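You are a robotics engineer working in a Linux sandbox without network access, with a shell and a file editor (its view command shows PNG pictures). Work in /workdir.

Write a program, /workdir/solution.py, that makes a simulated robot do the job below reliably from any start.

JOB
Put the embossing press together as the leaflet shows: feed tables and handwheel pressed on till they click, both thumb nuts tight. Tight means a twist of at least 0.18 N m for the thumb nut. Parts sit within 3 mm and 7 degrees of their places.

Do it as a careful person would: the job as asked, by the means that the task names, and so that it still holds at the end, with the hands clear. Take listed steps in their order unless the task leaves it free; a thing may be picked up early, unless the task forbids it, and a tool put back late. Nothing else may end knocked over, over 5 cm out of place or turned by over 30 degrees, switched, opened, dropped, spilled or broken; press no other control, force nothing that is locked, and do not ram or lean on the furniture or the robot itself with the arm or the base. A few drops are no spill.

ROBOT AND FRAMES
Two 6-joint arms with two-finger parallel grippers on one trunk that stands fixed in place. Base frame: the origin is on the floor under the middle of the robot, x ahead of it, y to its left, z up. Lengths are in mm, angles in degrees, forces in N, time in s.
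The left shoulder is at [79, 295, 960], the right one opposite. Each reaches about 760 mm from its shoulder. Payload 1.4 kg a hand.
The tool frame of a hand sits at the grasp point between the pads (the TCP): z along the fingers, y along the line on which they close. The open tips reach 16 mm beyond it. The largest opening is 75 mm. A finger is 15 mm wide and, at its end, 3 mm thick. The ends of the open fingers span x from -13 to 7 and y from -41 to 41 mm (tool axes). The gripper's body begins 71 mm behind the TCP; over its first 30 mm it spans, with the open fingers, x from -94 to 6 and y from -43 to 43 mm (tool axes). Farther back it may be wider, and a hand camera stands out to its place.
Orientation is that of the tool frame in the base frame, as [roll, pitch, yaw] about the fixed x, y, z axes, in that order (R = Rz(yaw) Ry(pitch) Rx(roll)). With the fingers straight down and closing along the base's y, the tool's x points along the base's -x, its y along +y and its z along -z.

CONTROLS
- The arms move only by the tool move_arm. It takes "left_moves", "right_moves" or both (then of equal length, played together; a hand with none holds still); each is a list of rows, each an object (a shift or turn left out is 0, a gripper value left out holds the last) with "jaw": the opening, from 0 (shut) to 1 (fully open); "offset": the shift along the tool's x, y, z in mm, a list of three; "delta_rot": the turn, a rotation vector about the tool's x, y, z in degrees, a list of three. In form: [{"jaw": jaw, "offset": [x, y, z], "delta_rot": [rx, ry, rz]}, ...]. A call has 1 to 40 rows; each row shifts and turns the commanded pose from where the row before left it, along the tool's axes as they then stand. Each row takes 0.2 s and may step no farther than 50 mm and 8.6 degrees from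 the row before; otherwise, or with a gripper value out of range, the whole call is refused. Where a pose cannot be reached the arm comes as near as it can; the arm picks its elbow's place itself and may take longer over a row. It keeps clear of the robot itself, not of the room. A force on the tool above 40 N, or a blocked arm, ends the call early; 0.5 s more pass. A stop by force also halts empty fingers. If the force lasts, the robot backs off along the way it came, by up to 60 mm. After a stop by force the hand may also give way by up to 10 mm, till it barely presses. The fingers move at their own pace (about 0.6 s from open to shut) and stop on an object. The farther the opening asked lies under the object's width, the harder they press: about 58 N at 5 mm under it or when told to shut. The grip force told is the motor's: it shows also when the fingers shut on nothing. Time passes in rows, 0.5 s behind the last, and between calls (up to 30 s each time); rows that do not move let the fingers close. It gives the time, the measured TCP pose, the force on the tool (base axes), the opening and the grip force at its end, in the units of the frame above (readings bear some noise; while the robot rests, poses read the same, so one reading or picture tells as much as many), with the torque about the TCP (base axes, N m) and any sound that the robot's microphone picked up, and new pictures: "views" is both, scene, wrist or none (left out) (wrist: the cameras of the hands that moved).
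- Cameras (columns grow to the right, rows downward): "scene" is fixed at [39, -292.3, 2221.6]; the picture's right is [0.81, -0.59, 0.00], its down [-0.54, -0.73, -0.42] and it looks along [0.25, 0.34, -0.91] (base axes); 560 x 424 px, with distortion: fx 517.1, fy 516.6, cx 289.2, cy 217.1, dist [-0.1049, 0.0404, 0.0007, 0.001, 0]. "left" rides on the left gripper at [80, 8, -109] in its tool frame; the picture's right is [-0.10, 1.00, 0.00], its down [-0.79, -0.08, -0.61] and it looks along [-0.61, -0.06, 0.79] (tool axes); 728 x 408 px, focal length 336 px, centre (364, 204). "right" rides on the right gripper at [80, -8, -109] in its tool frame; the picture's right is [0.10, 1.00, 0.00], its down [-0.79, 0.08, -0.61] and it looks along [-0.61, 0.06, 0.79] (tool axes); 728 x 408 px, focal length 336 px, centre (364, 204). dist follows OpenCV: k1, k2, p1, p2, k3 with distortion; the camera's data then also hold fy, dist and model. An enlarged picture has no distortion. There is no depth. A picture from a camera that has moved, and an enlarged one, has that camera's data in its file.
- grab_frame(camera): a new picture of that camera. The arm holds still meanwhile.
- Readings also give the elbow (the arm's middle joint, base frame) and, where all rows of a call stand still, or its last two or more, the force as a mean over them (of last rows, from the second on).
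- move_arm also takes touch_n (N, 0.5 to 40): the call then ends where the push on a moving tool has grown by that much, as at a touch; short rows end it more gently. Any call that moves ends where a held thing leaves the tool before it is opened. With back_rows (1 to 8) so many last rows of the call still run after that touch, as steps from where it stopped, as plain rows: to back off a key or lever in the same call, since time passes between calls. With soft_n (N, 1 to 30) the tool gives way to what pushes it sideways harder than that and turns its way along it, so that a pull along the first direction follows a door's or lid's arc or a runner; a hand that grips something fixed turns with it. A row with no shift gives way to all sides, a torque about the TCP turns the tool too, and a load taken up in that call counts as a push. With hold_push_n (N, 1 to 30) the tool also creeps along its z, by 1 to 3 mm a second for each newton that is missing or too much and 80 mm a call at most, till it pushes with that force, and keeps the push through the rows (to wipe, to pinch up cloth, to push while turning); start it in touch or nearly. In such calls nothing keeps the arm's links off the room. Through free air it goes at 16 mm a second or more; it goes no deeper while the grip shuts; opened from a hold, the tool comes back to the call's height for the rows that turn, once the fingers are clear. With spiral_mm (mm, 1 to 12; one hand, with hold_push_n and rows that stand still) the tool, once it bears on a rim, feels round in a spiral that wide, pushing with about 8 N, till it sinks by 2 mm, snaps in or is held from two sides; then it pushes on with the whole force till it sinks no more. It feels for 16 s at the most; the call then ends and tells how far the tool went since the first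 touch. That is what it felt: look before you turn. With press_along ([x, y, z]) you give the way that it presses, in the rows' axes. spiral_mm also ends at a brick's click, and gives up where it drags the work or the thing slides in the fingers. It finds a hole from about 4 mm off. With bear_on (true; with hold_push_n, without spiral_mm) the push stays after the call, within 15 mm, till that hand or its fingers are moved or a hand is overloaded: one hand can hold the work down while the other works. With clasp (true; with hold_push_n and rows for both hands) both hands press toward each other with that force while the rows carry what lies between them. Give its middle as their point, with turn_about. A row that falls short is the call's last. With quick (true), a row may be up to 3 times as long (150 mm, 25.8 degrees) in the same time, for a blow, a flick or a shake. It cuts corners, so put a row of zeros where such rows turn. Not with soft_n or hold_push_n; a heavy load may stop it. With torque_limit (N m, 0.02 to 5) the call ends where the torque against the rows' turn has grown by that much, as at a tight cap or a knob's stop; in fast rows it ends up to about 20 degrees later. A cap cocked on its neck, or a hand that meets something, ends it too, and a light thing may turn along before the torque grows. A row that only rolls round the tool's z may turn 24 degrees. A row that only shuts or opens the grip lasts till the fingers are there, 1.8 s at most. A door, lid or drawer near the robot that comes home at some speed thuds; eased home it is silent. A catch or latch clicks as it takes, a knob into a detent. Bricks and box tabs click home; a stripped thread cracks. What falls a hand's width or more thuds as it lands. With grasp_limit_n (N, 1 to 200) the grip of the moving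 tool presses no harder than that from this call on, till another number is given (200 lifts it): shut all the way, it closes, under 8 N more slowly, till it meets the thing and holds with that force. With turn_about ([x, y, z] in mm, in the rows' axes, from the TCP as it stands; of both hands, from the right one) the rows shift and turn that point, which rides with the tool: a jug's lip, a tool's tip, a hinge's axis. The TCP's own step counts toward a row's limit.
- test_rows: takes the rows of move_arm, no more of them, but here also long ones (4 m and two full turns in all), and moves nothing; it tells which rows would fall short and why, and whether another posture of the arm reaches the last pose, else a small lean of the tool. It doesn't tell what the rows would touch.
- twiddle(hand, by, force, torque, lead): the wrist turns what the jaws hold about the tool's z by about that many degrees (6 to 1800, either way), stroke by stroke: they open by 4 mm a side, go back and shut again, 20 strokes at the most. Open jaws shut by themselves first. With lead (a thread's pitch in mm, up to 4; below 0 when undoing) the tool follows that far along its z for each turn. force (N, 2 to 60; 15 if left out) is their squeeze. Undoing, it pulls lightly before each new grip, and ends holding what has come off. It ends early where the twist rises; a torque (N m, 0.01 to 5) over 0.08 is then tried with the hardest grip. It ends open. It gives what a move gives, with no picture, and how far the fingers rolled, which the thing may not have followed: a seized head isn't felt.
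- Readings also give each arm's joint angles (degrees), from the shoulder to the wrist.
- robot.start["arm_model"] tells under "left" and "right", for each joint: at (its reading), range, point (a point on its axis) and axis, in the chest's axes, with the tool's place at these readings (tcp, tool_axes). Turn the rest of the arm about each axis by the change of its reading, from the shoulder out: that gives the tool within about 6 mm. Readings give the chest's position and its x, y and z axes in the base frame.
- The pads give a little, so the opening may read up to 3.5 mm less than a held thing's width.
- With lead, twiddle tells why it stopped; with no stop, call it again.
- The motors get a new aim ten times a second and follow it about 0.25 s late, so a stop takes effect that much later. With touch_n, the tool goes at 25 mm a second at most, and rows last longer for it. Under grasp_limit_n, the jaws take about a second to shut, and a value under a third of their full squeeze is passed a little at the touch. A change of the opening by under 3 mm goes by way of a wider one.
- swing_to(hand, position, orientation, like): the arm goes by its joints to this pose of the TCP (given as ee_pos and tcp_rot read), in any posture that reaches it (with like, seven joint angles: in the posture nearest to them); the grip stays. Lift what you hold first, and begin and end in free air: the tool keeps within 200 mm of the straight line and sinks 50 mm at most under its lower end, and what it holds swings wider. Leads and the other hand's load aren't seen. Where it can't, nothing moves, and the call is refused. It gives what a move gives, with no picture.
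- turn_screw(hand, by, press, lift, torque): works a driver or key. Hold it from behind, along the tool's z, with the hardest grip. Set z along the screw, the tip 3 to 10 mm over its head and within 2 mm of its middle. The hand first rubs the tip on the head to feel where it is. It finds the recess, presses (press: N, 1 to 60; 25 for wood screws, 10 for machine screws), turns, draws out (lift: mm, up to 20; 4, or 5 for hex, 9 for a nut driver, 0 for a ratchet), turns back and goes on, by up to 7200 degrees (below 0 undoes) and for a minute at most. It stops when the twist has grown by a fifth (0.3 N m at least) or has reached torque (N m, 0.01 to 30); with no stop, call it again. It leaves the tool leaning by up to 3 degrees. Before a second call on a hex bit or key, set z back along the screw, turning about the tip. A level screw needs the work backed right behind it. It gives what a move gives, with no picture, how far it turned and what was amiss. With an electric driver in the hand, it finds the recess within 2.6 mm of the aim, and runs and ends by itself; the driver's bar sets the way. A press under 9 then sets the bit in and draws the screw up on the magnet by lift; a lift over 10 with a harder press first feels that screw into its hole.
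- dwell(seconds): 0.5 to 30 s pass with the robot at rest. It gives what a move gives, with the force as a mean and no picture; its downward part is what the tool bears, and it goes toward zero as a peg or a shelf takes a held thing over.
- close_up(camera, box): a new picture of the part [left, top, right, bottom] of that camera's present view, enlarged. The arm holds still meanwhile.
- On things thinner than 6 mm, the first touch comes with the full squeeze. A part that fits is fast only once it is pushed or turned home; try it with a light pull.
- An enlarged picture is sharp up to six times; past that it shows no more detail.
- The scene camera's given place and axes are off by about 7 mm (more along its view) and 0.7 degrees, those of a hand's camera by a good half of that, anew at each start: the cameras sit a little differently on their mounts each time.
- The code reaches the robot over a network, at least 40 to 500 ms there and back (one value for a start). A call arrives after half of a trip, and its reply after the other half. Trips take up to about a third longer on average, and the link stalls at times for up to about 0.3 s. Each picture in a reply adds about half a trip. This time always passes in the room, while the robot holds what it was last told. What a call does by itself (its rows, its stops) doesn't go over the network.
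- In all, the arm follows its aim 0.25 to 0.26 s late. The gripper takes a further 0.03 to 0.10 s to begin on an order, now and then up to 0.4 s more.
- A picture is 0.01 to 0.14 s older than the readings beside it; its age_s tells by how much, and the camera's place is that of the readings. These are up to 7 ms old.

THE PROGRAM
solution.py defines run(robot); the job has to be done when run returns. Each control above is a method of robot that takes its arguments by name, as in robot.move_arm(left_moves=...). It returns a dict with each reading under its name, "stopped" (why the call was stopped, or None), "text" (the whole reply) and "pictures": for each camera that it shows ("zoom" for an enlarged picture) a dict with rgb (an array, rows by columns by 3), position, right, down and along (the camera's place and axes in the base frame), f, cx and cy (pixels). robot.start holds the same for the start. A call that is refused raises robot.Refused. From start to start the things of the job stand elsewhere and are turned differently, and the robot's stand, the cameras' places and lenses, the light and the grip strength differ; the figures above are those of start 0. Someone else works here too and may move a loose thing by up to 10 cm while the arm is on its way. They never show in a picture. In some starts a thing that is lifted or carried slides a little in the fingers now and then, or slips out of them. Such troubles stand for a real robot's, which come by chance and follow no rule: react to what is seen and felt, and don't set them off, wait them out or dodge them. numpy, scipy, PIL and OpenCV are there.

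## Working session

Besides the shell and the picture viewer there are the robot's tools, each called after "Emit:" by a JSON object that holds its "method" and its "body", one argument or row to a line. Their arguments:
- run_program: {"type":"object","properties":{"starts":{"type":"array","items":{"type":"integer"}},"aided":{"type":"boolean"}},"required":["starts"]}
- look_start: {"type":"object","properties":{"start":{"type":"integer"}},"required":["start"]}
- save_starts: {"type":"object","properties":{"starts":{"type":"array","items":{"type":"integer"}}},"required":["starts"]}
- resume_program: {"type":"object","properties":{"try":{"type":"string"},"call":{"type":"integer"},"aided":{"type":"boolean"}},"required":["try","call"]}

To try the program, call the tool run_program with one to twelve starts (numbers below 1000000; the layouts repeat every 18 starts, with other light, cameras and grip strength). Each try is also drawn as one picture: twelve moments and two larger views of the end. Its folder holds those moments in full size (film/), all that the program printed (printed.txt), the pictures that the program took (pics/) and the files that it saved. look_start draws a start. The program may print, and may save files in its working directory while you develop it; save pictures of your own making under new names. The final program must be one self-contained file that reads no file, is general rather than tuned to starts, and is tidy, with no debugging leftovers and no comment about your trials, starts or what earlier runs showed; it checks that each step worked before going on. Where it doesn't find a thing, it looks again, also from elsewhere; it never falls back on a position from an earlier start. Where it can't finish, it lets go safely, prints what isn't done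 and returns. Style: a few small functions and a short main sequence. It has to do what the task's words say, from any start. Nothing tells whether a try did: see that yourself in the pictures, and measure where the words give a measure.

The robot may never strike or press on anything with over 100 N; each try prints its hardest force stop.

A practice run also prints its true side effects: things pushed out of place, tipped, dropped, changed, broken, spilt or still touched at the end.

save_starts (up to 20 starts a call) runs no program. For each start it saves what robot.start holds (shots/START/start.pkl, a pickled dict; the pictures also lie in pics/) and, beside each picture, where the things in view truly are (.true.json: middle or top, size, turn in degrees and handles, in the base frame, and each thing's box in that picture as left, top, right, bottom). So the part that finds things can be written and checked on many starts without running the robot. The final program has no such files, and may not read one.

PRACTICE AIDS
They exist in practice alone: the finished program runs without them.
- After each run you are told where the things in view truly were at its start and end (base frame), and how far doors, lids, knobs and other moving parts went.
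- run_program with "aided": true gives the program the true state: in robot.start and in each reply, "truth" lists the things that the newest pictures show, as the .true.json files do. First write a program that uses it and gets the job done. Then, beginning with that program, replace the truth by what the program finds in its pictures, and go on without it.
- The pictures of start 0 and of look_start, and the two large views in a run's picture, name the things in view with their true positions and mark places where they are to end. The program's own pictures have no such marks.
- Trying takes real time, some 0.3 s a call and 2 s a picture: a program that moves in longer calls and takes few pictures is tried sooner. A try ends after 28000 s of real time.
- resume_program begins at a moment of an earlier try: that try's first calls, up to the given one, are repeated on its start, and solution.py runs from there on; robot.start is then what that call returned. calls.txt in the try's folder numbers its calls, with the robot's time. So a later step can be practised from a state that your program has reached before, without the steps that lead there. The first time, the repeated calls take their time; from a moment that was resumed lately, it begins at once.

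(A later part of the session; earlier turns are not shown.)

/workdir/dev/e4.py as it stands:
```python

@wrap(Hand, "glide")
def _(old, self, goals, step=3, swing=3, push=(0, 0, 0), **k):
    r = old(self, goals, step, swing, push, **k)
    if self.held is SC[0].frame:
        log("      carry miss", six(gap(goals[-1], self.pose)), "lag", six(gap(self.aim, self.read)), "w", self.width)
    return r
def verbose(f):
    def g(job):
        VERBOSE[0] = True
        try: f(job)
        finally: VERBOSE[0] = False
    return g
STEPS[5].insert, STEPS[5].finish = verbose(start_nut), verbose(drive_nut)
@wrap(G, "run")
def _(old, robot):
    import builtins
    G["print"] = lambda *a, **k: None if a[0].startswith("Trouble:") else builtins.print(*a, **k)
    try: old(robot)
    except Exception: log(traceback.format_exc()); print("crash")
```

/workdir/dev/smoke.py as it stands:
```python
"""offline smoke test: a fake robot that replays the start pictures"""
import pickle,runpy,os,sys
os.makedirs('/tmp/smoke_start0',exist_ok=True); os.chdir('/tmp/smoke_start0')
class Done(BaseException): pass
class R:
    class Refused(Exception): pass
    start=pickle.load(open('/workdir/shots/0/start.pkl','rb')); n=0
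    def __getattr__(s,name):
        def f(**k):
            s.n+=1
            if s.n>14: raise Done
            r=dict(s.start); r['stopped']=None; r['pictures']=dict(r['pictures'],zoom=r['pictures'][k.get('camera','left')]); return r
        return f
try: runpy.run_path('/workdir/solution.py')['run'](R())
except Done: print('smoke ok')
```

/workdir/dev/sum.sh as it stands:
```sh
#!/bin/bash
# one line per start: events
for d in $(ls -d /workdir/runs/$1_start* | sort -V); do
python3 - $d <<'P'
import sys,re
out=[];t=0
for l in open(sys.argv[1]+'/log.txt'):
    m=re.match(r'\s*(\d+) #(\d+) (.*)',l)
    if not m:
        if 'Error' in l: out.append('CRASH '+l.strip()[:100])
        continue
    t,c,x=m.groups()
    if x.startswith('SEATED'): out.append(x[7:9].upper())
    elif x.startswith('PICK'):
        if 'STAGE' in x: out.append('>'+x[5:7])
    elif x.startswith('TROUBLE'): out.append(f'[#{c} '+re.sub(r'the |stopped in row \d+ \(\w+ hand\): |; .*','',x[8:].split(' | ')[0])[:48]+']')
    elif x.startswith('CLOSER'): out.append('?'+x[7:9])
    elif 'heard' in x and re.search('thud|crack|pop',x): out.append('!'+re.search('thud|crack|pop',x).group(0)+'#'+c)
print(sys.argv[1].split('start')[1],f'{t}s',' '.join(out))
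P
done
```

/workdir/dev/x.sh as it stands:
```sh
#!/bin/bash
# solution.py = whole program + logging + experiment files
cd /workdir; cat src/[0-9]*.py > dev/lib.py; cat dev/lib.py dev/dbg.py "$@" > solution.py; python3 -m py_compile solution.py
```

```bash
cd /workdir && cat dev/dbg.py && bash dev/x.sh dev/e4.py && python3 dev/smoke.py && cp -r src dev/src_022
```

```text
import pickle, time, os, traceback
np.set_printoptions(precision=1, suppress=True, linewidth=190)
LOG = open("log.txt", "w")
START = int(os.getcwd().split("start")[-1]) if "start" in os.getcwd() else 0
NOW, TRUTH, COUNT, CALLS, SC = [0.0], {}, [0], [0], []
NAMES = {'press frame': 'frame', 'steel roller': 'steel', 'brass roller': 'brass', 'bearing block': 'block', 'bridge bar': 'bridge', 'feed table': 'table', 'thumb nut': 'nut', 'handwheel': 'wheel', 'grey kit board': 'board'}
def log(*a): print(f"{NOW[0]:6.0f} #{CALLS[0]}", *[round(float(x), 2) if isinstance(x, (float, np.floating)) else x for x in a], file=LOG, flush=True)
def six(g): return np.r_[g[:3], np.degrees(g[3:])]
def ypr(T): return np.r_[T[:3, 3], np.degrees(np.arctan2(T[1, 0], T[0, 0])), np.degrees(np.arccos(np.clip(T[2, 2], -1, 1)))]
def true(kind, T):
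    c = apply(T, SHAPES[kind].corners); c = (c.min(0) + c.max(0)) / 2
    L = TRUTH.get(kind)
    if not L: return ""
    t = min(L, key=lambda t: np.linalg.norm(c - t["centre"]))
    return f"true{t['centre']} y{t['yaw']} t{t['tilt']} err{c - t['centre']}"
def rel(kind, T, F):
    """measured minus true, of a part relative to the frame, in the frame's axes"""
    if not TRUTH.get(kind) or not TRUTH.get("frame"): return ""
    mid = lambda k, T: (apply(T, SHAPES[k].corners).min(0) + apply(T, SHAPES[k].corners).max(0)) / 2
    c, f = mid(kind, T), mid("frame", F); tf = TRUTH["frame"][0]
    t = min(TRUTH[kind], key=lambda t: np.linalg.norm(c - f - np.array(t["centre"]) + tf["centre"]))
    yaw = np.degrees(np.arctan2(F[1, 0], F[0, 0])); yaw += (tf["yaw"] - yaw + 90) % 180 - 90
    return f"relerr{(c - f) @ F[:3, :3] - (np.array(t['centre']) - tf['centre']) @ turn('z', yaw)[:3, :3]}"
def draw(view, items, tag, **extra):
    im = view.rgb[:, :, ::-1].copy()
    for i, (shape, T) in enumerate(items):
        for u in view.edges(shape, T, [x for j, x in enumerate(items) if j != i])[1]:
            cv2.circle(im, (int(round(u[0] * 8)), int(round(u[1] * 8))), 4, [(0, 0, 255), (0, 255, 0), (0, 255, 255)][i % 3], -1, cv2.LINE_AA, 3)
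    COUNT[0] += 1
    name = f"o{COUNT[0]:03d}_{tag}"
    cv2.imwrite(name + ".jpg", im[::-1, ::-1], [1, 90])
    sc = SC[0]
    pickle.dump(dict(png=cv2.imencode(".png", view.rgb)[1], f=view.f, cx=view.centre[0] + .5, cy=view.centre[1] + .5, eye=view.eye, tool=view.screens[0][1], width=view.width,
                     items=[T for _, T in items], board=sc.board.T, frame=sc.frame.T, loose=[(p.kind, p.T, p.grip) for p in sc.loose], seated=[(p.kind, p.seat) for p in sc.seated],
                     truth=dict(TRUTH), **extra), open(name + ".pkl", "wb"))
    return name
class Proxy:
    def __init__(self, robot): self.r, self.start, self.Refused = robot, robot.start, robot.Refused; self.take(robot.start)
    def take(self, reply):
        NOW[0] = reply.get("t", NOW[0]); new = {}
        for t in reply.get("truth") or []:
            if t["name"] in NAMES: new.setdefault(NAMES[t["name"]], []).append(t)
        TRUTH.update(new)
        for line in reply["text"].splitlines():
            if line.startswith("heard") or "out of reach" in line: log("   !!", line[:150])
        if reply.get("stopped"): log("   !! stopped", reply["stopped"])
        return reply
    def __getattr__(self, name):
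        def call(**k):
            CALLS[0] += 1
            try: return self.take(getattr(self.r, name)(**k))
            except self.Refused as e: log("   !! refused", name, e); raise
        return call
def wrap(owner, name):
    def deco(f):
        old = owner[name] if isinstance(owner, dict) else getattr(owner, name)
        new = lambda *a, **k: f(old, *a, **k)
        owner.__setitem__(name, new) if isinstance(owner, dict) else setattr(owner, name, new)
    return deco
G = globals(); LAST = [None]
def kind_of(shape): return next((k for k, s in SHAPES.items() if s is shape), "frame")
@wrap(Scene, "__init__")
def _(old, self, robot): SC.append(self); old(self, Proxy(robot))
@wrap(Hand, "look")
def _(old, self, points=None, *a):
    v = LAST[0] = old(self, points, *a); v.width = self.width
    if points is None: log("look", self.side, draw(v, SC[0].things(), "wide"), self.q)
    return v
@wrap(G, "spot_board")
def _(old, view):
    f = old(view); log("board", f.score, f.count, ypr(f.T), true("board", f.T)); return f
@wrap(G, "recognise")
def _(old, view, name, shape, place, board, known):
    t = time.process_time(); f = old(view, name, shape, place, board, known)
    log("recognise", name, place, "->", f.score, f.count, ypr(f.T), true(name, f.T), draw(view, [(shape, f.T)], "r_" + name, place=place, score=f.score), f"{time.process_time() - t:.1f}s"); return f
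@wrap(G, "belief")
def _(old, *a):
    r = old(*a)
    if r > 0.25: log("   plausible", r)
    return r
@wrap(Scene, "look_closer")
def _(old, self, kind, place): log("CLOSER", kind, place); old(self, kind, place)
@wrap(G, "locate")
def _(old, view, shape, T, reach, screens=(), *a):
    t = time.process_time(); f = old(view, shape, T, reach, screens, *a); k = kind_of(shape)
    log("locate", k, reach, f.score, f.count, "moved", six(gap(f.T, T)), true(k, f.T), draw(view, [(shape, f.T), *(screens if k == "frame" else [])], "l_" + k, start=T, reach=reach), f"{time.process_time() - t:.1f}s"); return f
@wrap(G, "lettering")
def _(old, *a):
    r = old(*a); log("   lettering", r); return r
@wrap(Scene, "learn")
def _(old, self, hand, *a):
    old(self, hand, *a); log("   learn", hand.side, hand.bias, "board", ypr(self.board.T), "frame", self.frame.T is not None and ypr(self.frame.T))
@wrap(Scene, "search")
def _(old, self, *a):
    old(self, *a)
    for p in self.loose: log("   have", p.kind, ypr(p.T))
    log("   frame", ypr(self.frame.T), "rests", [T[:2, 3] for _, T in self.rests], "missing", [k for k in KIT if self.missing(k)])
def show(m): return f"{m.part.kind} {m.hand.side} cost {m.cost:.1f} w{m.grasp.width} tilt{m.grasp.tilt} skew{m.grasp.skew} from {ypr(m.start)} to {ypr(m.goal)} {'SEAT' if m.seat is not None else 'STAGE'}"
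@wrap(G, "pick")
def _(old, scene, move):
    log("PICK", show(move)); r = old(scene, move); h = move.hand
    log("   held width", h.width, "grip", six(gap(h.held.grip, inv(move.grasp.T))), "q", h.q); return r
@wrap(G, "plan_slide")
def _(old, scene, ignored=()):
    t = time.process_time(); r = old(scene, ignored); log("plan_slide", len(ignored), ypr(scene.frame.T), r[0], r[1] and show(r[1]), f"{time.process_time() - t:.1f}s"); return r
@wrap(G, "persist")
def _(old, scene, action, tries):
    return old(scene, lambda: watched(action), tries)
def watched(action):
    try: return action()
    except Exception as trouble:
        log("TROUBLE", trouble, "|", " < ".join(f.name for f in traceback.extract_tb(trouble.__traceback__)[::-1] if f.name not in ("<lambda>", "_")))
        if not isinstance(trouble, Trouble): log("Error", traceback.format_exc())
        raise
@wrap(G, "recover")
def _(old, scene): watched(lambda: old(scene))
@wrap(G, "withdraw")
def _(old, scene): old(scene); log("END", [h.parked for h in scene.hands])
@wrap(Fitting, "gauge")
def _(old, self, *a):
    g = self.part.grip
    try: old(self, *a)
    finally:
        T = self.hand.pose @ self.part.grip; F = self.scene.frame.T
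        log("  gauge", self.part.kind, "grip moved", six(gap(self.part.grip, g)), "in seat axes", six(gap(inv(F) @ T, self.seat)), rel(self.part.kind, T, F), "w", self.hand.width)
@wrap(Fitting, "height")
def _(old, self, *a):
    r = old(self, *a); log("    height", r); return r
FITS = [None]
@wrap(G, "best")
def _(old, fits): FITS[0] = old(fits); return FITS[0]
@wrap(Fitting, "sight")
def _(old, self, *a):
    r = old(self, *a); F = self.scene.frame.T; f = FITS[0]
    log("  sight", self.part.kind, f.score, f.count, "in seat axes", six(gap(inv(F) @ f.T, self.seat)), rel(self.part.kind, f.T, F), draw(LAST[0], [(self.part.shape, f.T)], "s_" + self.part.kind)); return r
@wrap(Scene, "seat")
def _(old, self, part, seat): old(self, part, seat); log("SEATED", part.kind)
@wrap(Hand, "land")
def _(old, self, T, *a, **k):
    try: old(self, T, *a, **k)
    finally: log("    land", self.side, six(gap(T, self.pose)))
@wrap(Hand, "follow")
def _(old, self, aims=(), opening=None, rest=0, **k):
    r = old(self, aims, opening, rest, **k)
    if VERBOSE[0]: log("      f", len(aims), opening, "tq", np.round(self.torque, 2).tolist(), "z", self.pose[2, 3], "roll", self.q[5], "lag", six(gap(self.aim, self.read)), "w", self.width)
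    return r
VERBOSE = [False]
smoke ok
```

Emit:
{"method": "run_program", "body": {
  "starts": [212,201,207,205,200,208,213,216,217,220,222,224],
  "aided": true
}}

```text
start 212: the program ran to its end; ended at 1336 s after 739 calls; force stops 0; side effects: none; picture: runs/022_start212/film.png
truly, at the start (base frame, mm): press frame middle [437.0, -38.0, 813.0], turned 166.0 degrees; steel roller middle [351.0, 132.0, 780.0], turned 180.0 degrees; brass roller middle [416.0, 140.0, 780.0], turned 180.0 degrees; bearing block middle [463.0, -160.0, 772.0], turned -8.0 degrees; bearing block middle [286.0, -11.0, 775.0], turned 13.0 degrees; feed table middle [277.0, 185.0, 781.0], turned -93.0 degrees; thumb nut middle [448.0, -319.0, 774.0], turned -51.0 degrees; feed table middle [238.0, -6.0, 781.0], turned 94.0 degrees; thumb nut middle [238.0, -124.0, 774.0], turned -107.0 degrees; handwheel middle [341.0, -295.0, 790.0], turned 180.0 degrees; grey kit board middle [345.0, -50.0, 765.0], turned -90.0 degrees; rest block middle [420.0, -245.0, 773.0], turned -90.0 degrees; tag die middle [512.0, -199.0, 764.0], turned -98.0 degrees; tree die middle [517.0, -253.0, 764.0], turned -84.0 degrees; cutting plate middle [545.0, 131.0, 761.0], turned -85.0 degrees; die tray middle [540.0, -225.0, 765.0], turned -87.0 degrees
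truly, at the end (base frame, mm): press frame middle [397.0, -25.0, 814.0], turned -77.0 degrees; steel roller middle [398.0, -31.0, 798.0], turned 13.0 degrees; brass roller middle [397.0, -23.0, 827.0], turned -167.0 degrees; bearing block middle [385.0, 25.0, 812.0], turned 103.0 degrees; bearing block middle [409.0, -73.0, 812.0], turned -76.0 degrees; bridge bar middle [396.0, -26.0, 843.0], turned -77.0 degrees; feed table middle [361.0, -33.0, 796.0], turned -77.0 degrees; thumb nut middle [372.0, 21.0, 861.0], turned 51.0 degrees; feed table middle [433.0, -16.0, 796.0], turned 103.0 degrees; thumb nut middle [422.0, -70.0, 861.0], turned -12.0 degrees; handwheel middle [414.0, -97.0, 798.0], turned -167.0 degrees; press leaflet middle [380.0, 490.0, 893.0], turned -68.0 degrees; rest block middle [420.0, -245.0, 773.0], turned -90.0 degrees; card blank middle [520.0, -430.0, 760.0], turned -93.0 degrees; card blank middle [525.0, -345.0, 760.0], turned -86.0 degrees; card blank middle [530.0, -520.0, 760.0], turned -83.0 degrees
The press is put together.

start 201: the program ran to its end; ended at 1327 s after 762 calls; force stops 0; side effects: none; picture: runs/022_start201/film.png
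truly, at the start (base frame, mm): press frame middle [573.0, -43.0, 813.0], turned 3.0 degrees; steel roller middle [501.0, 132.0, 780.0], turned 180.0 degrees; brass roller middle [566.0, 140.0, 780.0], turned 180.0 degrees; bearing block middle [405.0, -380.0, 769.0], turned 170.0 degrees; bearing block middle [552.0, -349.0, 770.0], turned -113.0 degrees; bridge bar middle [570.0, -245.0, 778.0], turned -90.0 degrees; feed table middle [408.0, 102.0, 781.0], turned 43.0 degrees; thumb nut middle [369.0, -318.0, 768.0], turned -130.0 degrees; feed table middle [395.0, -69.0, 781.0], turned 174.0 degrees; thumb nut middle [601.0, -150.0, 774.0], turned 162.0 degrees; handwheel middle [491.0, -295.0, 790.0], turned 180.0 degrees; press leaflet middle [530.0, 490.0, 893.0], turned -68.0 degrees
truly, at the end (base frame, mm): press frame middle [428.0, -108.0, 814.0], turned -76.0 degrees; steel roller middle [430.0, -116.0, 798.0], turned -165.0 degrees; brass roller middle [427.0, -108.0, 827.0], turned 14.0 degrees; bearing block middle [440.0, -157.0, 812.0], turned -76.0 degrees; bearing block middle [415.0, -60.0, 812.0], turned -75.0 degrees; bridge bar middle [428.0, -109.0, 843.0], turned -76.0 degrees; feed table middle [392.0, -117.0, 797.0], turned 104.0 degrees; thumb nut middle [402.0, -63.0, 861.0], turned -33.0 degrees; feed table middle [463.0, -99.0, 797.0], turned -76.0 degrees; thumb nut middle [453.0, -153.0, 861.0], turned 141.0 degrees; handwheel middle [446.0, -180.0, 798.0], turned -165.0 degrees; press leaflet middle [530.0, 490.0, 893.0], turned -68.0 degrees; rest block middle [567.0, -248.0, 773.0], turned -80.0 degrees
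The press is put together.

start 207: the program ran to its end; ended at 1297 s after 686 calls; force stops 0; side effects: none; picture: runs/022_start207/film.png
truly, at the start (base frame, mm): press frame middle [530.0, -112.0, 813.0], turned -177.0 degrees; steel roller middle [451.0, 82.0, 780.0], turned 180.0 degrees; brass roller middle [516.0, 90.0, 780.0], turned 180.0 degrees; bearing block middle [320.0, -345.0, 769.0], turned 62.0 degrees; bearing block middle [383.0, -221.0, 775.0], turned 89.0 degrees; bridge bar middle [520.0, -295.0, 778.0], turned -90.0 degrees; feed table middle [377.0, 135.0, 781.0], turned -93.0 degrees; thumb nut middle [340.0, -238.0, 774.0], turned 74.0 degrees; feed table middle [417.0, -148.0, 781.0], turned -119.0 degrees; thumb nut middle [329.0, -87.0, 772.0], turned -119.0 degrees; handwheel middle [441.0, -345.0, 790.0], turned 180.0 degrees; press leaflet middle [480.0, 440.0, 893.0], turned -68.0 degrees; grey kit board middle [445.0, -100.0, 765.0], turned -90.0 degrees; rest block middle [520.0, -295.0, 773.0], turned -90.0 degrees; tag die middle [612.0, -249.0, 764.0], turned -98.0 degrees; tree die middle [617.0, -303.0, 764.0], turned -84.0 degrees
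truly, at the end (base frame, mm): press frame middle [455.0, -91.0, 814.0], turned -78.0 degrees; steel roller middle [456.0, -98.0, 798.0], turned 13.0 degrees; brass roller middle [455.0, -90.0, 827.0], turned -167.0 degrees; bearing block middle [444.0, -42.0, 812.0], turned 103.0 degrees; bearing block middle [466.0, -140.0, 812.0], turned 103.0 degrees; bridge bar middle [455.0, -92.0, 843.0], turned 102.0 degrees; feed table middle [491.0, -83.0, 797.0], turned -77.0 degrees; thumb nut middle [431.0, -45.0, 861.0], turned 111.0 degrees; feed table middle [419.0, -99.0, 797.0], turned -77.0 degrees; thumb nut middle [479.0, -137.0, 861.0], turned 140.0 degrees; handwheel middle [471.0, -163.0, 798.0], turned -167.0 degrees; press leaflet middle [480.0, 440.0, 893.0], turned -68.0 degrees; rest block middle [516.0, -295.0, 773.0], turned -91.0 degrees; card blank middle [620.0, -480.0, 760.0], turned -93.0 degrees
The press is put together.

start 205: the program ran to its end; ended at 1356 s after 735 calls; force stops 0; side effects: none; picture: runs/022_start205/film.png
truly, at the start (base frame, mm): press frame middle [562.0, 147.0, 812.0], turned -95.0 degrees; steel roller middle [451.0, 282.0, 780.0], turned -180.0 degrees; brass roller middle [516.0, 290.0, 780.0], turned -180.0 degrees; bearing block middle [392.0, 102.0, 775.0], turned 63.0 degrees; bearing block middle [541.0, -194.0, 770.0], turned 14.0 degrees; bridge bar middle [520.0, -95.0, 778.0], turned -90.0 degrees; feed table middle [324.0, 123.0, 780.0], turned 34.0 degrees; thumb nut middle [326.0, -163.0, 769.0], turned 162.0 degrees; feed table middle [345.0, 246.0, 781.0], turned -128.0 degrees; thumb nut middle [451.0, 176.0, 774.0], turned 86.0 degrees; handwheel middle [441.0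, -145.0, 790.0], turned 180.0 degrees; grey kit board middle [445.0, 100.0, 765.0], turned -90.0 degrees; cutting plate middle [645.0, 281.0, 761.0], turned -85.0 degrees; card blank middle [630.0, -370.0, 760.0], turned -83.0 degrees; card blank middle [620.0, -280.0, 760.0], turned -93.0 degrees; rest block middle [520.0, -95.0, 773.0], turned -90.0 degrees
truly, at the end (base frame, mm): press frame middle [382.0, -11.0, 814.0], turned 104.0 degrees; steel roller middle [380.0, -4.0, 798.0], turned -166.0 degrees; brass roller middle [381.0, -11.0, 827.0], turned -166.0 degrees; bearing block middle [370.0, 38.0, 812.0], turned 104.0 degrees; bearing block middle [394.0, -60.0, 812.0], turned -76.0 degrees; bridge bar middle [382.0, -11.0, 843.0], turned 103.0 degrees; feed table middle [346.0, -19.0, 796.0], turned 104.0 degrees; thumb nut middle [407.0, -56.0, 861.0], turned -98.0 degrees; feed table middle [418.0, -2.0, 796.0], turned -76.0 degrees; thumb nut middle [357.0, 35.0, 861.0], turned 107.0 degrees; handwheel middle [364.0, 61.0, 798.0], turned 14.0 degrees; press leaflet middle [480.0, 640.0, 893.0], turned -68.0 degrees; grey kit board middle [445.0, 100.0, 765.0], turned -90.0 degrees
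The press is put together.

start 200: the program ran to its end; ended at 1305 s after 775 calls; force stops 0; side effects: none; picture: runs/022_start200/film.png
truly, at the start (base frame, mm): press frame middle [590.0, -46.0, 814.0], turned -112.0 degrees; steel roller middle [551.0, 132.0, 780.0], turned 180.0 degrees; brass roller middle [616.0, 140.0, 780.0], turned 180.0 degrees; bearing block middle [456.0, -292.0, 775.0], turned -98.0 degrees; bearing block middle [465.0, -356.0, 771.0], turned -97.0 degrees; bridge bar middle [589.0, -368.0, 770.0], turned 157.0 degrees; feed table middle [469.0, 210.0, 781.0], turned -162.0 degrees; thumb nut middle [598.0, -177.0, 774.0], turned 55.0 degrees; feed table middle [419.0, -148.0, 779.0], turned 101.0 degrees; thumb nut middle [415.0, 53.0, 768.0], turned -160.0 degrees; handwheel middle [541.0, -295.0, 790.0], turned 180.0 degrees; press leaflet middle [580.0, 490.0, 893.0], turned -68.0 degrees
truly, at the end (base frame, mm): press frame middle [469.0, -84.0, 814.0], turned -77.0 degrees; steel roller middle [471.0, -91.0, 798.0], turned 14.0 degrees; brass roller middle [470.0, -83.0, 827.0], turned -166.0 degrees; bearing block middle [481.0, -132.0, 812.0], turned -76.0 degrees; bridge bar middle [469.0, -85.0, 843.0], turned 103.0 degrees; feed table middle [433.0, -92.0, 796.0], turned 103.0 degrees; thumb nut middle [494.0, -129.0, 861.0], turned 113.0 degrees; feed table middle [505.0, -75.0, 796.0], turned 104.0 degrees; thumb nut middle [444.0, -38.0, 861.0], turned -98.0 degrees; handwheel middle [487.0, -156.0, 798.0], turned -166.0 degrees; press leaflet middle [580.0, 490.0, 893.0], turned -68.0 degrees
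The press is put together.

start 208: the program ran to its end; ended at 793 s after 392 calls; force stops 0; side effects: none; picture: runs/022_start208/film.png
truly, at the start (base frame, mm): press frame middle [514.0, 89.0, 814.0], turned 47.0 degrees; steel roller middle [451.0, 282.0, 780.0], turned 180.0 degrees; brass roller middle [516.0, 290.0, 780.0], turned -180.0 degrees; bearing block middle [307.0, 150.0, 769.0], turned 62.0 degrees; bearing block middle [311.0, 56.0, 769.0], turned 165.0 degrees; bridge bar middle [520.0, -95.0, 778.0], turned -90.0 degrees; feed table middle [357.0, 343.0, 781.0], turned -57.0 degrees; thumb nut middle [389.0, -192.0, 771.0], turned 68.0 degrees; feed table middle [318.0, 224.0, 779.0], turned -99.0 degrees; thumb nut middle [490.0, -241.0, 768.0], turned -78.0 degrees; handwheel middle [441.0, -145.0, 790.0], turned 180.0 degrees; grey kit board middle [445.0, 100.0, 765.0], turned -90.0 degrees; rest block middle [520.0, -95.0, 773.0], turned -90.0 degrees; tag die middle [612.0, -49.0, 764.0], turned -98.0 degrees; tree die middle [617.0, -103.0, 764.0], turned -84.0 degrees; die tray middle [640.0, -75.0, 765.0], turned -87.0 degrees
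truly, at the end (base frame, mm): press frame middle [375.0, 4.0, 814.0], turned 135.0 degrees; steel roller middle [369.0, 10.0, 798.0], turned 45.0 degrees; brass roller middle [515.0, 290.0, 780.0], turned 180.0 degrees; bearing block middle [339.0, 40.0, 812.0], turned 135.0 degrees; bearing block middle [310.0, 56.0, 769.0], turned 163.0 degrees; bridge bar middle [520.0, -95.0, 778.0], turned -90.0 degrees; feed table middle [401.0, 30.0, 796.0], turned -45.0 degrees; thumb nut middle [389.0, -192.0, 771.0], turned 68.0 degrees; feed table middle [349.0, -22.0, 796.0], turned 135.0 degrees; thumb nut middle [490.0, -241.0, 768.0], turned -78.0 degrees; handwheel middle [441.0, -145.0, 790.0], turned 180.0 degrees; press leaflet middle [480.0, 640.0, 893.0], turned -68.0 degrees
Not done: bearing blocks, brass roller, bridge bar, thumb nuts, handwheel.

start 213: the program ran to its end; ended at 1358 s after 583 calls; force stops 0; side effects: none; picture: runs/022_start213/film.png
truly, at the start (base frame, mm): press frame middle [528.0, -113.0, 813.0], turned 175.0 degrees; steel roller middle [451.0, 82.0, 780.0], turned 180.0 degrees; brass roller middle [516.0, 90.0, 780.0], turned 180.0 degrees; bearing block middle [399.0, -396.0, 772.0], turned 65.0 degrees; bearing block middle [358.0, -158.0, 775.0], turned -71.0 degrees; bridge bar middle [520.0, -295.0, 778.0], turned -90.0 degrees; feed table middle [327.0, 113.0, 780.0], turned -175.0 degrees; thumb nut middle [328.0, -280.0, 771.0], turned -138.0 degrees; feed table middle [353.0, -60.0, 781.0], turned 141.0 degrees; thumb nut middle [373.0, -339.0, 774.0], turned -96.0 degrees; handwheel middle [441.0, -345.0, 790.0], turned 180.0 degrees; grey kit board middle [445.0, -100.0, 765.0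], turned -90.0 degrees; rest block middle [520.0, -295.0, 773.0], turned -90.0 degrees; tag die middle [612.0, -249.0, 764.0], turned -98.0 degrees; tree die middle [617.0, -303.0, 764.0], turned -84.0 degrees; die tray middle [640.0, -275.0, 765.0], turned -87.0 degrees
truly, at the end (base frame, mm): press frame middle [378.0, -30.0, 814.0], turned -47.0 degrees; steel roller middle [384.0, -35.0, 798.0], turned -137.0 degrees; brass roller middle [377.0, -29.0, 827.0], turned -137.0 degrees; bearing block middle [412.0, -66.0, 812.0], turned -47.0 degrees; bearing block middle [344.0, 7.0, 812.0], turned -47.0 degrees; bridge bar middle [379.0, -31.0, 843.0], turned -47.0 degrees; feed table middle [352.0, -55.0, 797.0], turned 133.0 degrees; thumb nut middle [422.0, -57.0, 861.0], turned -38.0 degrees; feed table middle [405.0, -5.0, 797.0], turned 132.0 degrees; thumb nut middle [334.0, -2.0, 861.0], turned -69.0 degrees; handwheel middle [430.0, -84.0, 798.0], turned -137.0 degrees; press leaflet middle [480.0, 440.0, 893.0], turned -68.0 degrees; rest block middle [519.0, -295.0, 773.0], turned -91.0 degrees
The press is put together.

start 216: the program ran to its end; ended at 1545 s after 917 calls; force stops 0; side effects: none; picture: runs/022_start216/film.png
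truly, at the start (base frame, mm): press frame middle [480.0, 100.0, 814.0], turned -90.0 degrees; steel roller middle [451.0, 282.0, 780.0], turned 180.0 degrees; brass roller middle [516.0, 290.0, 780.0], turned 180.0 degrees; bearing block middle [398.0, -209.0, 769.0], turned 89.0 degrees; bearing block middle [546.0, 13.0, 775.0], turned 162.0 degrees; bridge bar middle [520.0, -95.0, 778.0], turned -90.0 degrees; feed table middle [315.0, 322.0, 779.0], turned 96.0 degrees; thumb nut middle [402.0, -53.0, 774.0], turned -73.0 degrees; feed table middle [375.0, 133.0, 781.0], turned -96.0 degrees; thumb nut middle [517.0, -195.0, 770.0], turned -1.0 degrees; handwheel middle [441.0, -145.0, 790.0], turned 180.0 degrees; grey kit board middle [445.0, 100.0, 765.0], turned -90.0 degrees; cutting plate middle [645.0, 281.0, 761.0], turned -85.0 degrees; card blank middle [630.0, -370.0, 760.0], turned -83.0 degrees; card blank middle [620.0, -280.0, 760.0], turned -93.0 degrees; rest block middle [520.0, -95.0, 773.0], turned -90.0 degrees
truly, at the end (base frame, mm): press frame middle [389.0, 51.0, 814.0], turned -76.0 degrees; steel roller middle [390.0, 44.0, 798.0], turned -166.0 degrees; brass roller middle [388.0, 52.0, 827.0], turned -166.0 degrees; bearing block middle [376.0, 100.0, 812.0], turned 104.0 degrees; bridge bar middle [389.0, 51.0, 843.0], turned -76.0 degrees; feed table middle [425.0, 60.0, 797.0], turned 104.0 degrees; thumb nut middle [414.0, 6.0, 861.0], turned -51.0 degrees; feed table middle [353.0, 42.0, 797.0], turned -76.0 degrees; thumb nut middle [363.0, 96.0, 861.0], turned -155.0 degrees; handwheel middle [407.0, -21.0, 798.0], turned -166.0 degrees; press leaflet middle [480.0, 640.0, 893.0], turned -68.0 degrees; card blank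 middle [630.0, -370.0, 760.0], turned -83.0 degrees; grey kit board middle [445.0, 100.0, 765.0], turned -90.0 degrees
The press is put together.

start 217: the program ran to its end; ended at 1260 s after 689 calls; force stops 0; side effects: none; picture: runs/022_start217/film.png
truly, at the start (base frame, mm): press frame middle [501.0, 65.0, 813.0], turned 87.0 degrees; steel roller middle [401.0, 232.0, 780.0], turned 180.0 degrees; brass roller middle [466.0, 240.0, 780.0], turned -180.0 degrees; bearing block middle [306.0, 199.0, 775.0], turned 133.0 degrees; bearing block middle [398.0, -296.0, 769.0], turned -171.0 degrees; bridge bar middle [470.0, -145.0, 778.0], turned -90.0 degrees; feed table middle [290.0, 262.0, 781.0], turned 4.0 degrees; thumb nut middle [255.0, -175.0, 768.0], turned -112.0 degrees; feed table middle [313.0, 132.0, 781.0], turned 111.0 degrees; thumb nut middle [325.0, 67.0, 774.0], turned -22.0 degrees; handwheel middle [391.0, -195.0, 790.0], turned 180.0 degrees; grey kit board middle [395.0, 50.0, 765.0], turned -90.0 degrees; rest block middle [470.0, -145.0, 773.0], turned -90.0 degrees; tag die middle [562.0, -99.0, 764.0], turned -98.0 degrees; tree die middle [567.0, -153.0, 764.0], turned -84.0 degrees; cutting plate middle [595.0, 231.0, 761.0], turned -85.0 degrees
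truly, at the end (base frame, mm): press frame middle [391.0, 0.0, 814.0], turned 120.0 degrees; steel roller middle [387.0, 7.0, 798.0], turned 30.0 degrees; brass roller middle [392.0, 1.0, 827.0], turned 30.0 degrees; bearing block middle [366.0, 44.0, 812.0], turned 120.0 degrees; bridge bar middle [392.0, 0.0, 843.0], turned 119.0 degrees; feed table middle [359.0, -18.0, 796.0], turned -60.0 degrees; thumb nut middle [428.0, -36.0, 861.0], turned 14.0 degrees; feed table middle [423.0, 19.0, 796.0], turned 120.0 degrees; thumb nut middle [355.0, 37.0, 861.0], turned -23.0 degrees; handwheel middle [354.0, 65.0, 798.0], turned 30.0 degrees; press leaflet middle [430.0, 590.0, 893.0], turned -68.0 degrees; card blank middle [580.0, -420.0, 760.0], turned -83.0 degrees; card blank middle [570.0, -330.0, 760.0], turned -93.0 degrees; rest block middle [470.0, -145.0, 773.0], turned -90.0 degrees; card blank middle [575.0, -245.0, 760.0], turned -86.0 degrees
The press is put together.

start 220: the program ran to its end; ended at 1250 s after 591 calls; force stops 0; side effects: none; picture: runs/022_start220/film.png
truly, at the start (base frame, mm): press frame middle [445.0, -24.0, 814.0], turned -177.0 degrees; steel roller middle [401.0, 132.0, 780.0], turned 180.0 degrees; brass roller middle [466.0, 140.0, 780.0], turned 180.0 degrees; bearing block middle [262.0, -205.0, 769.0], turned -72.0 degrees; bearing block middle [306.0, -392.0, 769.0], turned 157.0 degrees; bridge bar middle [470.0, -245.0, 778.0], turned -90.0 degrees; feed table middle [295.0, 158.0, 781.0], turned 92.0 degrees; thumb nut middle [401.0, -414.0, 768.0], turned -96.0 degrees; feed table middle [273.0, -75.0, 780.0], turned -51.0 degrees; thumb nut middle [266.0, -269.0, 768.0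], turned -98.0 degrees; handwheel middle [391.0, -295.0, 790.0], turned 180.0 degrees; press leaflet middle [430.0, 490.0, 893.0], turned -68.0 degrees; rest block middle [470.0, -245.0, 773.0], turned -90.0 degrees; tree die middle [567.0, -253.0, 764.0], turned -84.0 degrees; grey kit board middle [395.0, -50.0, 765.0], turned -90.0 degrees; tag die middle [562.0, -199.0, 764.0], turned -98.0 degrees
truly, at the end (base frame, mm): press frame middle [424.0, -27.0, 814.0], turned -75.0 degrees; steel roller middle [426.0, -34.0, 798.0], turned 15.0 degrees; brass roller middle [424.0, -26.0, 827.0], turned 15.0 degrees; bearing block middle [437.0, -76.0, 812.0], turned -75.0 degrees; bearing block middle [412.0, 22.0, 812.0], turned 105.0 degrees; bridge bar middle [425.0, -26.0, 843.0], turned -75.0 degrees; feed table middle [389.0, -36.0, 797.0], turned -76.0 degrees; thumb nut middle [450.0, -72.0, 861.0], turned -37.0 degrees; feed table middle [460.0, -18.0, 797.0], turned -75.0 degrees; thumb nut middle [399.0, 18.0, 861.0], turned -40.0 degrees; handwheel middle [443.0, -99.0, 798.0], turned 15.0 degrees; press leaflet middle [430.0, 490.0, 893.0], turned -68.0 degrees; rest block middle [470.0, -245.0, 773.0], turned -90.0 degrees; card blank middle [570.0, -430.0, 760.0], turned -93.0 degrees; card blank middle [575.0, -345.0, 760.0], turned -86.0 degrees; card blank middle [580.0, -520.0, 760.0], turned -83.0 degrees
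The press is put together.

start 222: the program ran to its end; ended at 1326 s after 735 calls; force stops 0; side effects: none; picture: runs/022_start222/film.png
truly, at the start (base frame, mm): press frame middle [465.0, 30.0, 814.0], turned 51.0 degrees; steel roller middle [401.0, 232.0, 780.0], turned 180.0 degrees; brass roller middle [466.0, 240.0, 780.0], turned 180.0 degrees; bearing block middle [325.0, 103.0, 775.0], turned 132.0 degrees; bearing block middle [255.0, -1.0, 769.0], turned -173.0 degrees; bridge bar middle [470.0, -145.0, 778.0], turned -90.0 degrees; feed table middle [296.0, 212.0, 781.0], turned -74.0 degrees; thumb nut middle [392.0, -304.0, 768.0], turned 84.0 degrees; feed table middle [275.0, -80.0, 780.0], turned -92.0 degrees; thumb nut middle [324.0, -190.0, 774.0], turned 113.0 degrees; handwheel middle [391.0, -195.0, 790.0], turned 180.0 degrees; grey kit board middle [395.0, 50.0, 765.0], turned -90.0 degrees; rest block middle [470.0, -145.0, 773.0], turned -90.0 degrees; tag die middle [562.0, -99.0, 764.0], turned -98.0 degrees; tree die middle [567.0, -153.0, 764.0], turned -84.0 degrees; cutting plate middle [595.0, 231.0, 761.0], turned -85.0 degrees
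truly, at the end (base frame, mm): press frame middle [380.0, 16.0, 814.0], turned -59.0 degrees; steel roller middle [384.0, 10.0, 798.0], turned -148.0 degrees; brass roller middle [379.0, 16.0, 827.0], turned 31.0 degrees; bearing block middle [406.0, -27.0, 812.0], turned -58.0 degrees; bearing block middle [354.0, 59.0, 812.0], turned -58.0 degrees; bridge bar middle [379.0, 16.0, 843.0], turned 121.0 degrees; feed table middle [411.0, 35.0, 797.0], turned -58.0 degrees; thumb nut middle [418.0, -20.0, 861.0], turned 139.0 degrees; feed table middle [348.0, -3.0, 797.0], turned 121.0 degrees; handwheel middle [419.0, -47.0, 798.0], turned -148.0 degrees; press leaflet middle [430.0, 590.0, 893.0], turned -68.0 degrees; card blank middle [580.0, -420.0, 760.0], turned -83.0 degrees; card blank middle [570.0, -330.0, 760.0], turned -93.0 degrees; rest block middle [467.0, -147.0, 773.0], turned -89.0 degrees
The press is put together.

start 224: the program ran to its end; ended at 1551 s after 686 calls; force stops 0; side effects: none; picture: runs/022_start224/film.png
truly, at the start (base frame, mm): press frame middle [449.0, 24.0, 814.0], turned -18.0 degrees; steel roller middle [401.0, 232.0, 780.0], turned 180.0 degrees; brass roller middle [466.0, 240.0, 780.0], turned -180.0 degrees; bearing block middle [259.0, -26.0, 769.0], turned 88.0 degrees; bearing block middle [272.0, -148.0, 770.0], turned 67.0 degrees; bridge bar middle [435.0, -291.0, 770.0], turned -161.0 degrees; feed table middle [294.0, 320.0, 781.0], turned 3.0 degrees; thumb nut middle [345.0, -104.0, 774.0], turned 109.0 degrees; feed table middle [274.0, 75.0, 780.0], turned 26.0 degrees; thumb nut middle [317.0, -234.0, 774.0], turned 58.0 degrees; handwheel middle [391.0, -195.0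, 790.0], turned 180.0 degrees; grey kit board middle [395.0, 50.0, 765.0], turned -90.0 degrees; rest block middle [470.0, -145.0, 773.0], turned -90.0 degrees; tag die middle [562.0, -99.0, 764.0], turned -98.0 degrees; tree die middle [567.0, -153.0, 764.0], turned -84.0 degrees; cutting plate middle [595.0, 231.0, 761.0], turned -85.0 degrees
truly, at the end (base frame, mm): press frame middle [405.0, -4.0, 814.0], turned -45.0 degrees; steel roller middle [411.0, -10.0, 798.0], turned 45.0 degrees; brass roller middle [405.0, -3.0, 827.0], turned 45.0 degrees; bearing block middle [369.0, 32.0, 812.0], turned 135.0 degrees; bridge bar middle [405.0, -5.0, 843.0], turned 135.0 degrees; feed table middle [431.0, 22.0, 796.0], turned -45.0 degrees; thumb nut middle [360.0, 22.0, 861.0], turned -98.0 degrees; feed table middle [379.0, -30.0, 796.0], turned -45.0 degrees; thumb nut middle [450.0, -30.0, 861.0], turned 20.0 degrees; handwheel middle [458.0, -58.0, 798.0], turned 45.0 degrees; press leaflet middle [430.0, 590.0, 893.0], turned -68.0 degrees; card blank middle [580.0, -420.0, 760.0], turned -83.0 degrees; card blank middle [570.0, -330.0, 760.0], turned -93.0 degrees; rest block middle [469.0, -145.0, 773.0], turned -90.0 degrees; card blank middle [575.0, -245.0, 760.0], turned -86.0 degrees
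The press is put together.
```

```bash
cd /workdir && bash dev/sum.sh 022; cat runs/022_start208/printed.txt | tail; ls runs/022_start208 | grep -v '^o'
```

```text
200 1305s ?br ?wh >fr >fr TA TA >fr ST BL >bl BL BR >br BR NU NU WH
201 1327s ?wh >nu >fr TA TA >fr !pop#234 ST BL >bl BL BR BR NU NU WH
205 1356s ?wh >bl >fr [#103 row 1 steps farther than a row can] >fr TA TA ST BL BL BR BR NU [#634 right arm: held thing left tool] NU WH
207 1296s ?bl ?wh >fr TA TA >fr !pop#223 ST BL BL BR BR [#361 nut is not where it was] NU [#508 nut lies otherwise than it seemed] NU WH
208 793s ?br ?wh >fr TA TA ST BL [#258 no block can be reached] [#268 no block can be reached] [#277 no block can be reached] [#290 no block can be reached] [#299 no block can be reached] [#309 no block can be reached] [#323 no block can be reached] [#332 no block can be reached] [#342 no block can be reached] [#351 no block can be reached] [#360 no block can be reached] [#380 no block can be reached] [#389 no block can be reached]
212 1336s ?br ?wh ?bl >fr TA [#230 feed table does not click] TA ST BL >bl BL BR BR NU NU WH
213 1357s ?wh >fr TA TA >fr !pop#186 ST BL >bl BL BR BR NU NU WH
216 1545s ?wh ?wh ?ta >fr TA TA >fr !pop#268 ST [#278 block is not where it was] BL BL BR BR NU [#639 nut lies otherwise than it seemed] NU WH
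217 1260s ?nu ?br ?st ?bl ?wh >fr TA TA ST BL BL BR BR NU NU WH
220 1250s ?bl ?wh >fr TA TA !pop#187 ST BL BL BR BR NU NU WH
222 1326s ?br ?wh >fr TA TA [#163 steel is not where it was] [#178 steel is not where it was] [#193 steel is not where it was] [#208 steel is not where it was] [#223 steel is not where it was] [#238 steel is not where it was] [#253 steel is not where it was] [#268 steel is not where it was] !pop#308 ST BL BL BR BR [#510 right arm: held thing left tool] NU NU WH
224 1550s ?ta ?ta ?wh ?wh >fr TA TA ST BL >bl BL BR BR NU [#523 nut lies otherwise than it seemed] NU WH
Not done: bearing blocks, brass roller, bridge bar, thumb nuts, handwheel.
calls.txt
film
film.png
log.txt
pics
printed.txt
solution.py
```

```bash
cd /workdir && for s in 201 207 213 216 220 222; do echo == $s; grep -n -B7 -A3 'pop' runs/022_start$s/log.txt | cut -c1-220; done
```

```text
== 201
180-   365 #228     land left [ 0.5 -0.1 -1.6  0.1 -0.1  0.1]
181-   365 #229 locate frame 5 0.71 349 moved [-0.6 -0.   0.2  0.   0.  -0.1] true[427.0, -108.0, 814.0] y-75.0 t0 err[ 7.  -5.4  5.3] o073_l_frame 0.2s
182-   365 #229   gauge steel grip moved [ 0.1 -0.  -0.  -0.2  0.   0.1] in seat axes [ 2.6  0.1 61.8  0.1 -6.1 -0. ] relerr[-1.2 -1.2 -3.2] w 27.2
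183-   370 #232 locate frame 5 0.65 611 moved [ 0.3 -0.3 -0.1  0.1 -0.1  0. ] true[427.0, -108.0, 814.0] y-75.0 t0 err[ 7.3 -5.7  5.3] o074_l_frame 0.2s
184-   370 #232   gauge steel grip moved [ 0.2 -0.  -0.4  0.1 -0.   0.1] in seat axes [-1.5  0.  22.6 -0.3 -0.3 -0.3] relerr[-2.  -1.3 -1.5] w 27.2
185-   370 #232     height 22.62
186-   370 #232     height 22.62
187:   373 #234    !! heard: pop, pop
188-   375 #236 locate frame 5 0.57 744 moved [ 0.5  0.7  0.3  0.2 -0.2 -0. ] true[427.0, -108.0, 814.0] y-75.0 t0 err[ 7.8 -5.   5.5] o075_l_frame 0.2s
189-   375 #236   sight steel 0.78 106 in seat axes [-1.  -0.3  0.2  0.   0.2 -0. ] relerr[-2.3 -1.5 -1.9] o076_s_steel
190-   375 #236 SEATED steel
== 207
187-   359 #217     land left [ 0.7  1.   0.3  0.1 -0.1  0.2]
188-   359 #218 locate frame 5 0.77 376 moved [-0.  -0.1 -0.3 -0.   0.1 -0.1] true[455.0, -91.0, 814.0] y-77.0 t0 err[ 7.2 -6.9  3. ] o078_l_frame 0.2s
189-   359 #218   gauge steel grip moved [ 0.   0.  -0.1  0.1  0.1 -0.1] in seat axes [ 3.4 -1.  60.6 -0.3 -6.  -0.1] relerr[-1.2 -1.  -2.5] w 27.3
190-   364 #221 locate frame 5 0.69 665 moved [-0.4  0.4 -0.1  0.   0.  -0. ] true[455.0, -91.0, 814.0] y-77.0 t0 err[ 6.8 -6.5  3. ] o079_l_frame 0.2s
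191-   364 #221   gauge steel grip moved [ 0.3 -0.1 -0.4  0.1  0.   0.2] in seat axes [-0.9  0.1 22.   0.  -0.2 -0.3] relerr[-2.4 -0.7 -2.1] w 27.3
192-   364 #221     height 22.03
193-   364 #221     height 22.03
194:   368 #223    !! heard: pop, pop
195-   370 #225 locate frame 5 0.6 799 moved [ 0.8  0.1  0.5  0.  -0.2  0.1] true[455.0, -91.0, 814.0] y-77.0 t0 err[ 7.5 -6.4  3.4] o080_l_frame 0.3s
196-   370 #225   sight steel 0.86 104 in seat axes [-0.4 -0.1 -1.   0.  -0.   0.1] relerr[-0.9 -1.1 -3. ] o081_s_steel
197-   370 #225 SEATED steel
== 213
146-   360 #180     land left [ 0.1  1.  -1.6  0.4 -0.  -0.2]
147-   360 #181 locate frame 5 0.66 589 moved [ 0.6 -0.5 -0.2 -0.2 -0.1 -0. ] true[378.0, -30.0, 814.0] y-46.0 t0 err[4.9 0.6 2.6] o055_l_frame 0.2s
148-   360 #181   gauge steel grip moved [ 0.1 -0.  -0.2 -0.1  0.1  0. ] in seat axes [ 3.  -0.9 62.4 -0.1 -6.   0.2] relerr[-2.2  0.1 -2.6] w 27.3
149-   366 #184 locate frame 5 0.62 692 moved [-1.1 -0.1  0.1  0.   0.2  0. ] true[378.0, -30.0, 814.0] y-46.0 t0 err[3.8 0.5 2.7] o056_l_frame 0.2s
150-   366 #184   gauge steel grip moved [ 0.2  0.  -0.3  0.   0.1  0. ] in seat axes [-1.  -0.  21.1  0.3  0.5 -0.2] relerr[-2.5  0.3 -1.1] w 27.3
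151-   366 #184     height 21.05
152-   366 #184     height 21.05
153:   370 #186    !! heard: pop, pop
154-   372 #188 locate frame 5 0.58 1096 moved [-0.5  1.6 -0.6  0.   0.3 -0.1] true[378.0, -30.0, 814.0] y-46.0 t0 err[3.3 2.1 2.2] o057_l_frame 0.2s
155-   372 #188   sight steel 0.76 183 in seat axes [ 0.4  0.6 -0.3 -0.1  0.1  0.1] relerr[-2.3 -0.2 -2.4] o058_s_steel
156-   372 #188 SEATED steel
== 216
238-   400 #262     land left [0.3 0.5 0.8 0.1 0.1 0.1]
239-   400 #263 locate frame 5 0.65 575 moved [-0.  -0.6 -0.1 -0.2 -0.   0.1] true[389.0, 50.0, 814.0] y-74.0 t0 err[-10.1  -0.3   2.6] o117_l_frame 0.2s
240-   400 #263   gauge steel grip moved [ 0.   0.   0.   0.1  0.1 -0. ] in seat axes [ 2.9 -0.2 59.7 -0.  -5.8 -0.1] relerr[-0.8 -0.5 -2.1] w 27.1
241-   405 #266 locate frame 5 0.65 709 moved [-0.2 -0.3  0.5 -0.1 -0.1 -0.1] true[389.0, 50.0, 814.0] y-74.0 t0 err[-10.3  -0.6   3. ] o118_l_frame 0.3s
242-   405 #266   gauge steel grip moved [ 0.   0.  -0.1 -0.  -0.1 -0. ] in seat axes [-1.3 -0.2 21.3 -0.2 -0.1  0.2] relerr[-0.8 -0.6 -1.5] w 27.1
243-   405 #266     height 21.29
244-   405 #266     height 21.29
245:   408 #268    !! heard: pop, pop
246-   410 #270 locate frame 5 0.61 1138 moved [1.3 2.7 0.6 0.  0.  0.2] true[389.0, 50.0, 814.0] y-74.0 t0 err[-9.1  2.1  3.6] o119_l_frame 0.3s
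247-   410 #270   sight steel 0.87 181 in seat axes [-1.1  0.   0.2 -0.1  0.3 -0.2] relerr[-0.8 -1.4 -1.6] o120_s_steel
248-   410 #270 SEATED steel
== 220
157-   332 #181     land left [ 0.1  0.3  0.1  0.1  0.  -0.2]
158-   332 #182 locate frame 5 0.69 558 moved [ 0.6 -0.7  0.9 -0.  -0.2  0.2] true[424.0, -28.0, 814.0] y-75.0 t0 err[ 3.1 -2.5  2.1] o068_l_frame 0.2s
159-   332 #182   gauge steel grip moved [ 0.1  0.  -0.3 -0.1  0.1  0. ] in seat axes [ 2.1 -0.2 59.8 -0.1 -5.9  0. ] relerr[-1.5 -2.3 -2. ] w 27.6
160-   337 #185 locate frame 5 0.69 658 moved [-1.1  0.6  0.  -0.1  0.  -0.1] true[424.0, -28.0, 814.0] y-75.0 t0 err[ 1.9 -2.   2.1] o069_l_frame 0.2s
161-   337 #185   gauge steel grip moved [-0.  -0.1 -0.  -0.  -0.2  0. ] in seat axes [-0.9  0.3 22.5 -0.3  0.   0.1] relerr[-0.7 -2.7 -1.3] w 27.6
162-   337 #185     height 22.55
163-   337 #185     height 22.55
164:   341 #187    !! heard: pop, pop
165-   343 #189 locate frame 5 0.63 1085 moved [ 1.1  0.9  0.2 -0.1  0.1  0.2] true[424.0, -28.0, 814.0] y-75.0 t0 err[ 3.  -1.1  2.4] o070_l_frame 0.2s
166-   343 #189   sight steel 0.8 182 in seat axes [-1.3  0.1 -0.  -0.   0.2 -0. ] relerr[-0.9 -1.8 -1.9] o071_s_steel
167-   343 #189 SEATED steel
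== 222
288-   471 #302     land left [ 0.3  0.2 -1.8 -0.  -0.1  0.1]
289-   471 #303 locate frame 5 0.69 498 moved [-0.1 -0.3  0.4 -0.1  0.1  0. ] true[382.0, 16.0, 814.0] y-59.0 t0 err[5.5 0.7 3.3] o092_l_frame 0.3s
290-   471 #303   gauge steel grip moved [-0.1 -0.1  0.3 -0.  -0.  -0. ] in seat axes [ 2.7 -0.3 61.7  0.  -5.9 -0. ] relerr[-0.6 -0.7 -2.2] w 27.3
291-   476 #306 locate frame 5 0.66 614 moved [-0.4  0.3 -0.2 -0.  -0.2 -0.2] true[382.0, 16.0, 814.0] y-59.0 t0 err[5. 1. 3.] o093_l_frame 0.3s
292-   476 #306   gauge steel grip moved [ 0.1  0.  -0.3  0.  -0.1  0.1] in seat axes [-0.3  0.1 21.3 -0.4  0.2  0.1] relerr[-0.7 -1.1 -1.6] w 27.3
293-   476 #306     height 21.3
294-   476 #306     height 21.3
295:   480 #308    !! heard: pop, pop
296-   481 #310 locate frame 5 0.58 1058 moved [-0.2 -0.   0.4 -0.1  0.4  0.1] true[382.0, 16.0, 814.0] y-59.0 t0 err[4.9 1.  3.6] o094_l_frame 0.3s
297-   481 #310   sight steel 0.79 177 in seat axes [-0.8  0.4  0.6  0.   0.3  0.1] relerr[-1.  -0.6 -1.5] o095_s_steel
298-   481 #310 SEATED steel
```

```bash
cd /workdir && for s in 200 201 205 207 208 212 213 216 217 220 222 224; do echo == $s; grep  'heard' runs/022_start$s/log.txt | cut -c1-150; done
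```

```text
== 200
   202 #141    !! heard: snap
   257 #174    !! heard: snap
  1294 #768    !! heard: snap
== 201
   248 #153    !! heard: snap
   287 #179    !! heard: snap
   373 #234    !! heard: pop, pop
  1314 #754    !! heard: snap
== 205
   270 #162    !! heard: snap
   314 #191    !! heard: snap
  1342 #728    !! heard: snap
== 207
   223 #130    !! heard: snap
   282 #170    !! heard: snap
   368 #223    !! heard: pop, pop
  1284 #679    !! heard: snap
== 208
   240 #157    !! heard: snap
   279 #183    !! heard: snap
== 212
   265 #168    !! heard: snap
   410 #272    !! heard: snap
  1323 #732    !! heard: snap
== 213
   209 #104    !! heard: snap
   276 #140    !! heard: snap
   370 #186    !! heard: pop, pop
  1342 #576    !! heard: snap
== 216
   280 #191    !! heard: snap
   328 #221    !! heard: snap
   408 #268    !! heard: pop, pop
  1531 #910    !! heard: snap
== 217
   300 #205    !! heard: snap
   342 #233    !! heard: snap
  1246 #682    !! heard: snap
== 220
   226 #125    !! heard: snap
   283 #155    !! heard: snap
   341 #187    !! heard: pop, pop
  1236 #584    !! heard: snap
== 222
   201 #126    !! heard: snap
   246 #156    !! heard: snap
   480 #308    !! heard: pop, pop
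  1314 #728    !! heard: snap
== 224
   319 #165    !! heard: snap
   380 #197    !! heard: snap
  1535 #679    !! heard: snap
```

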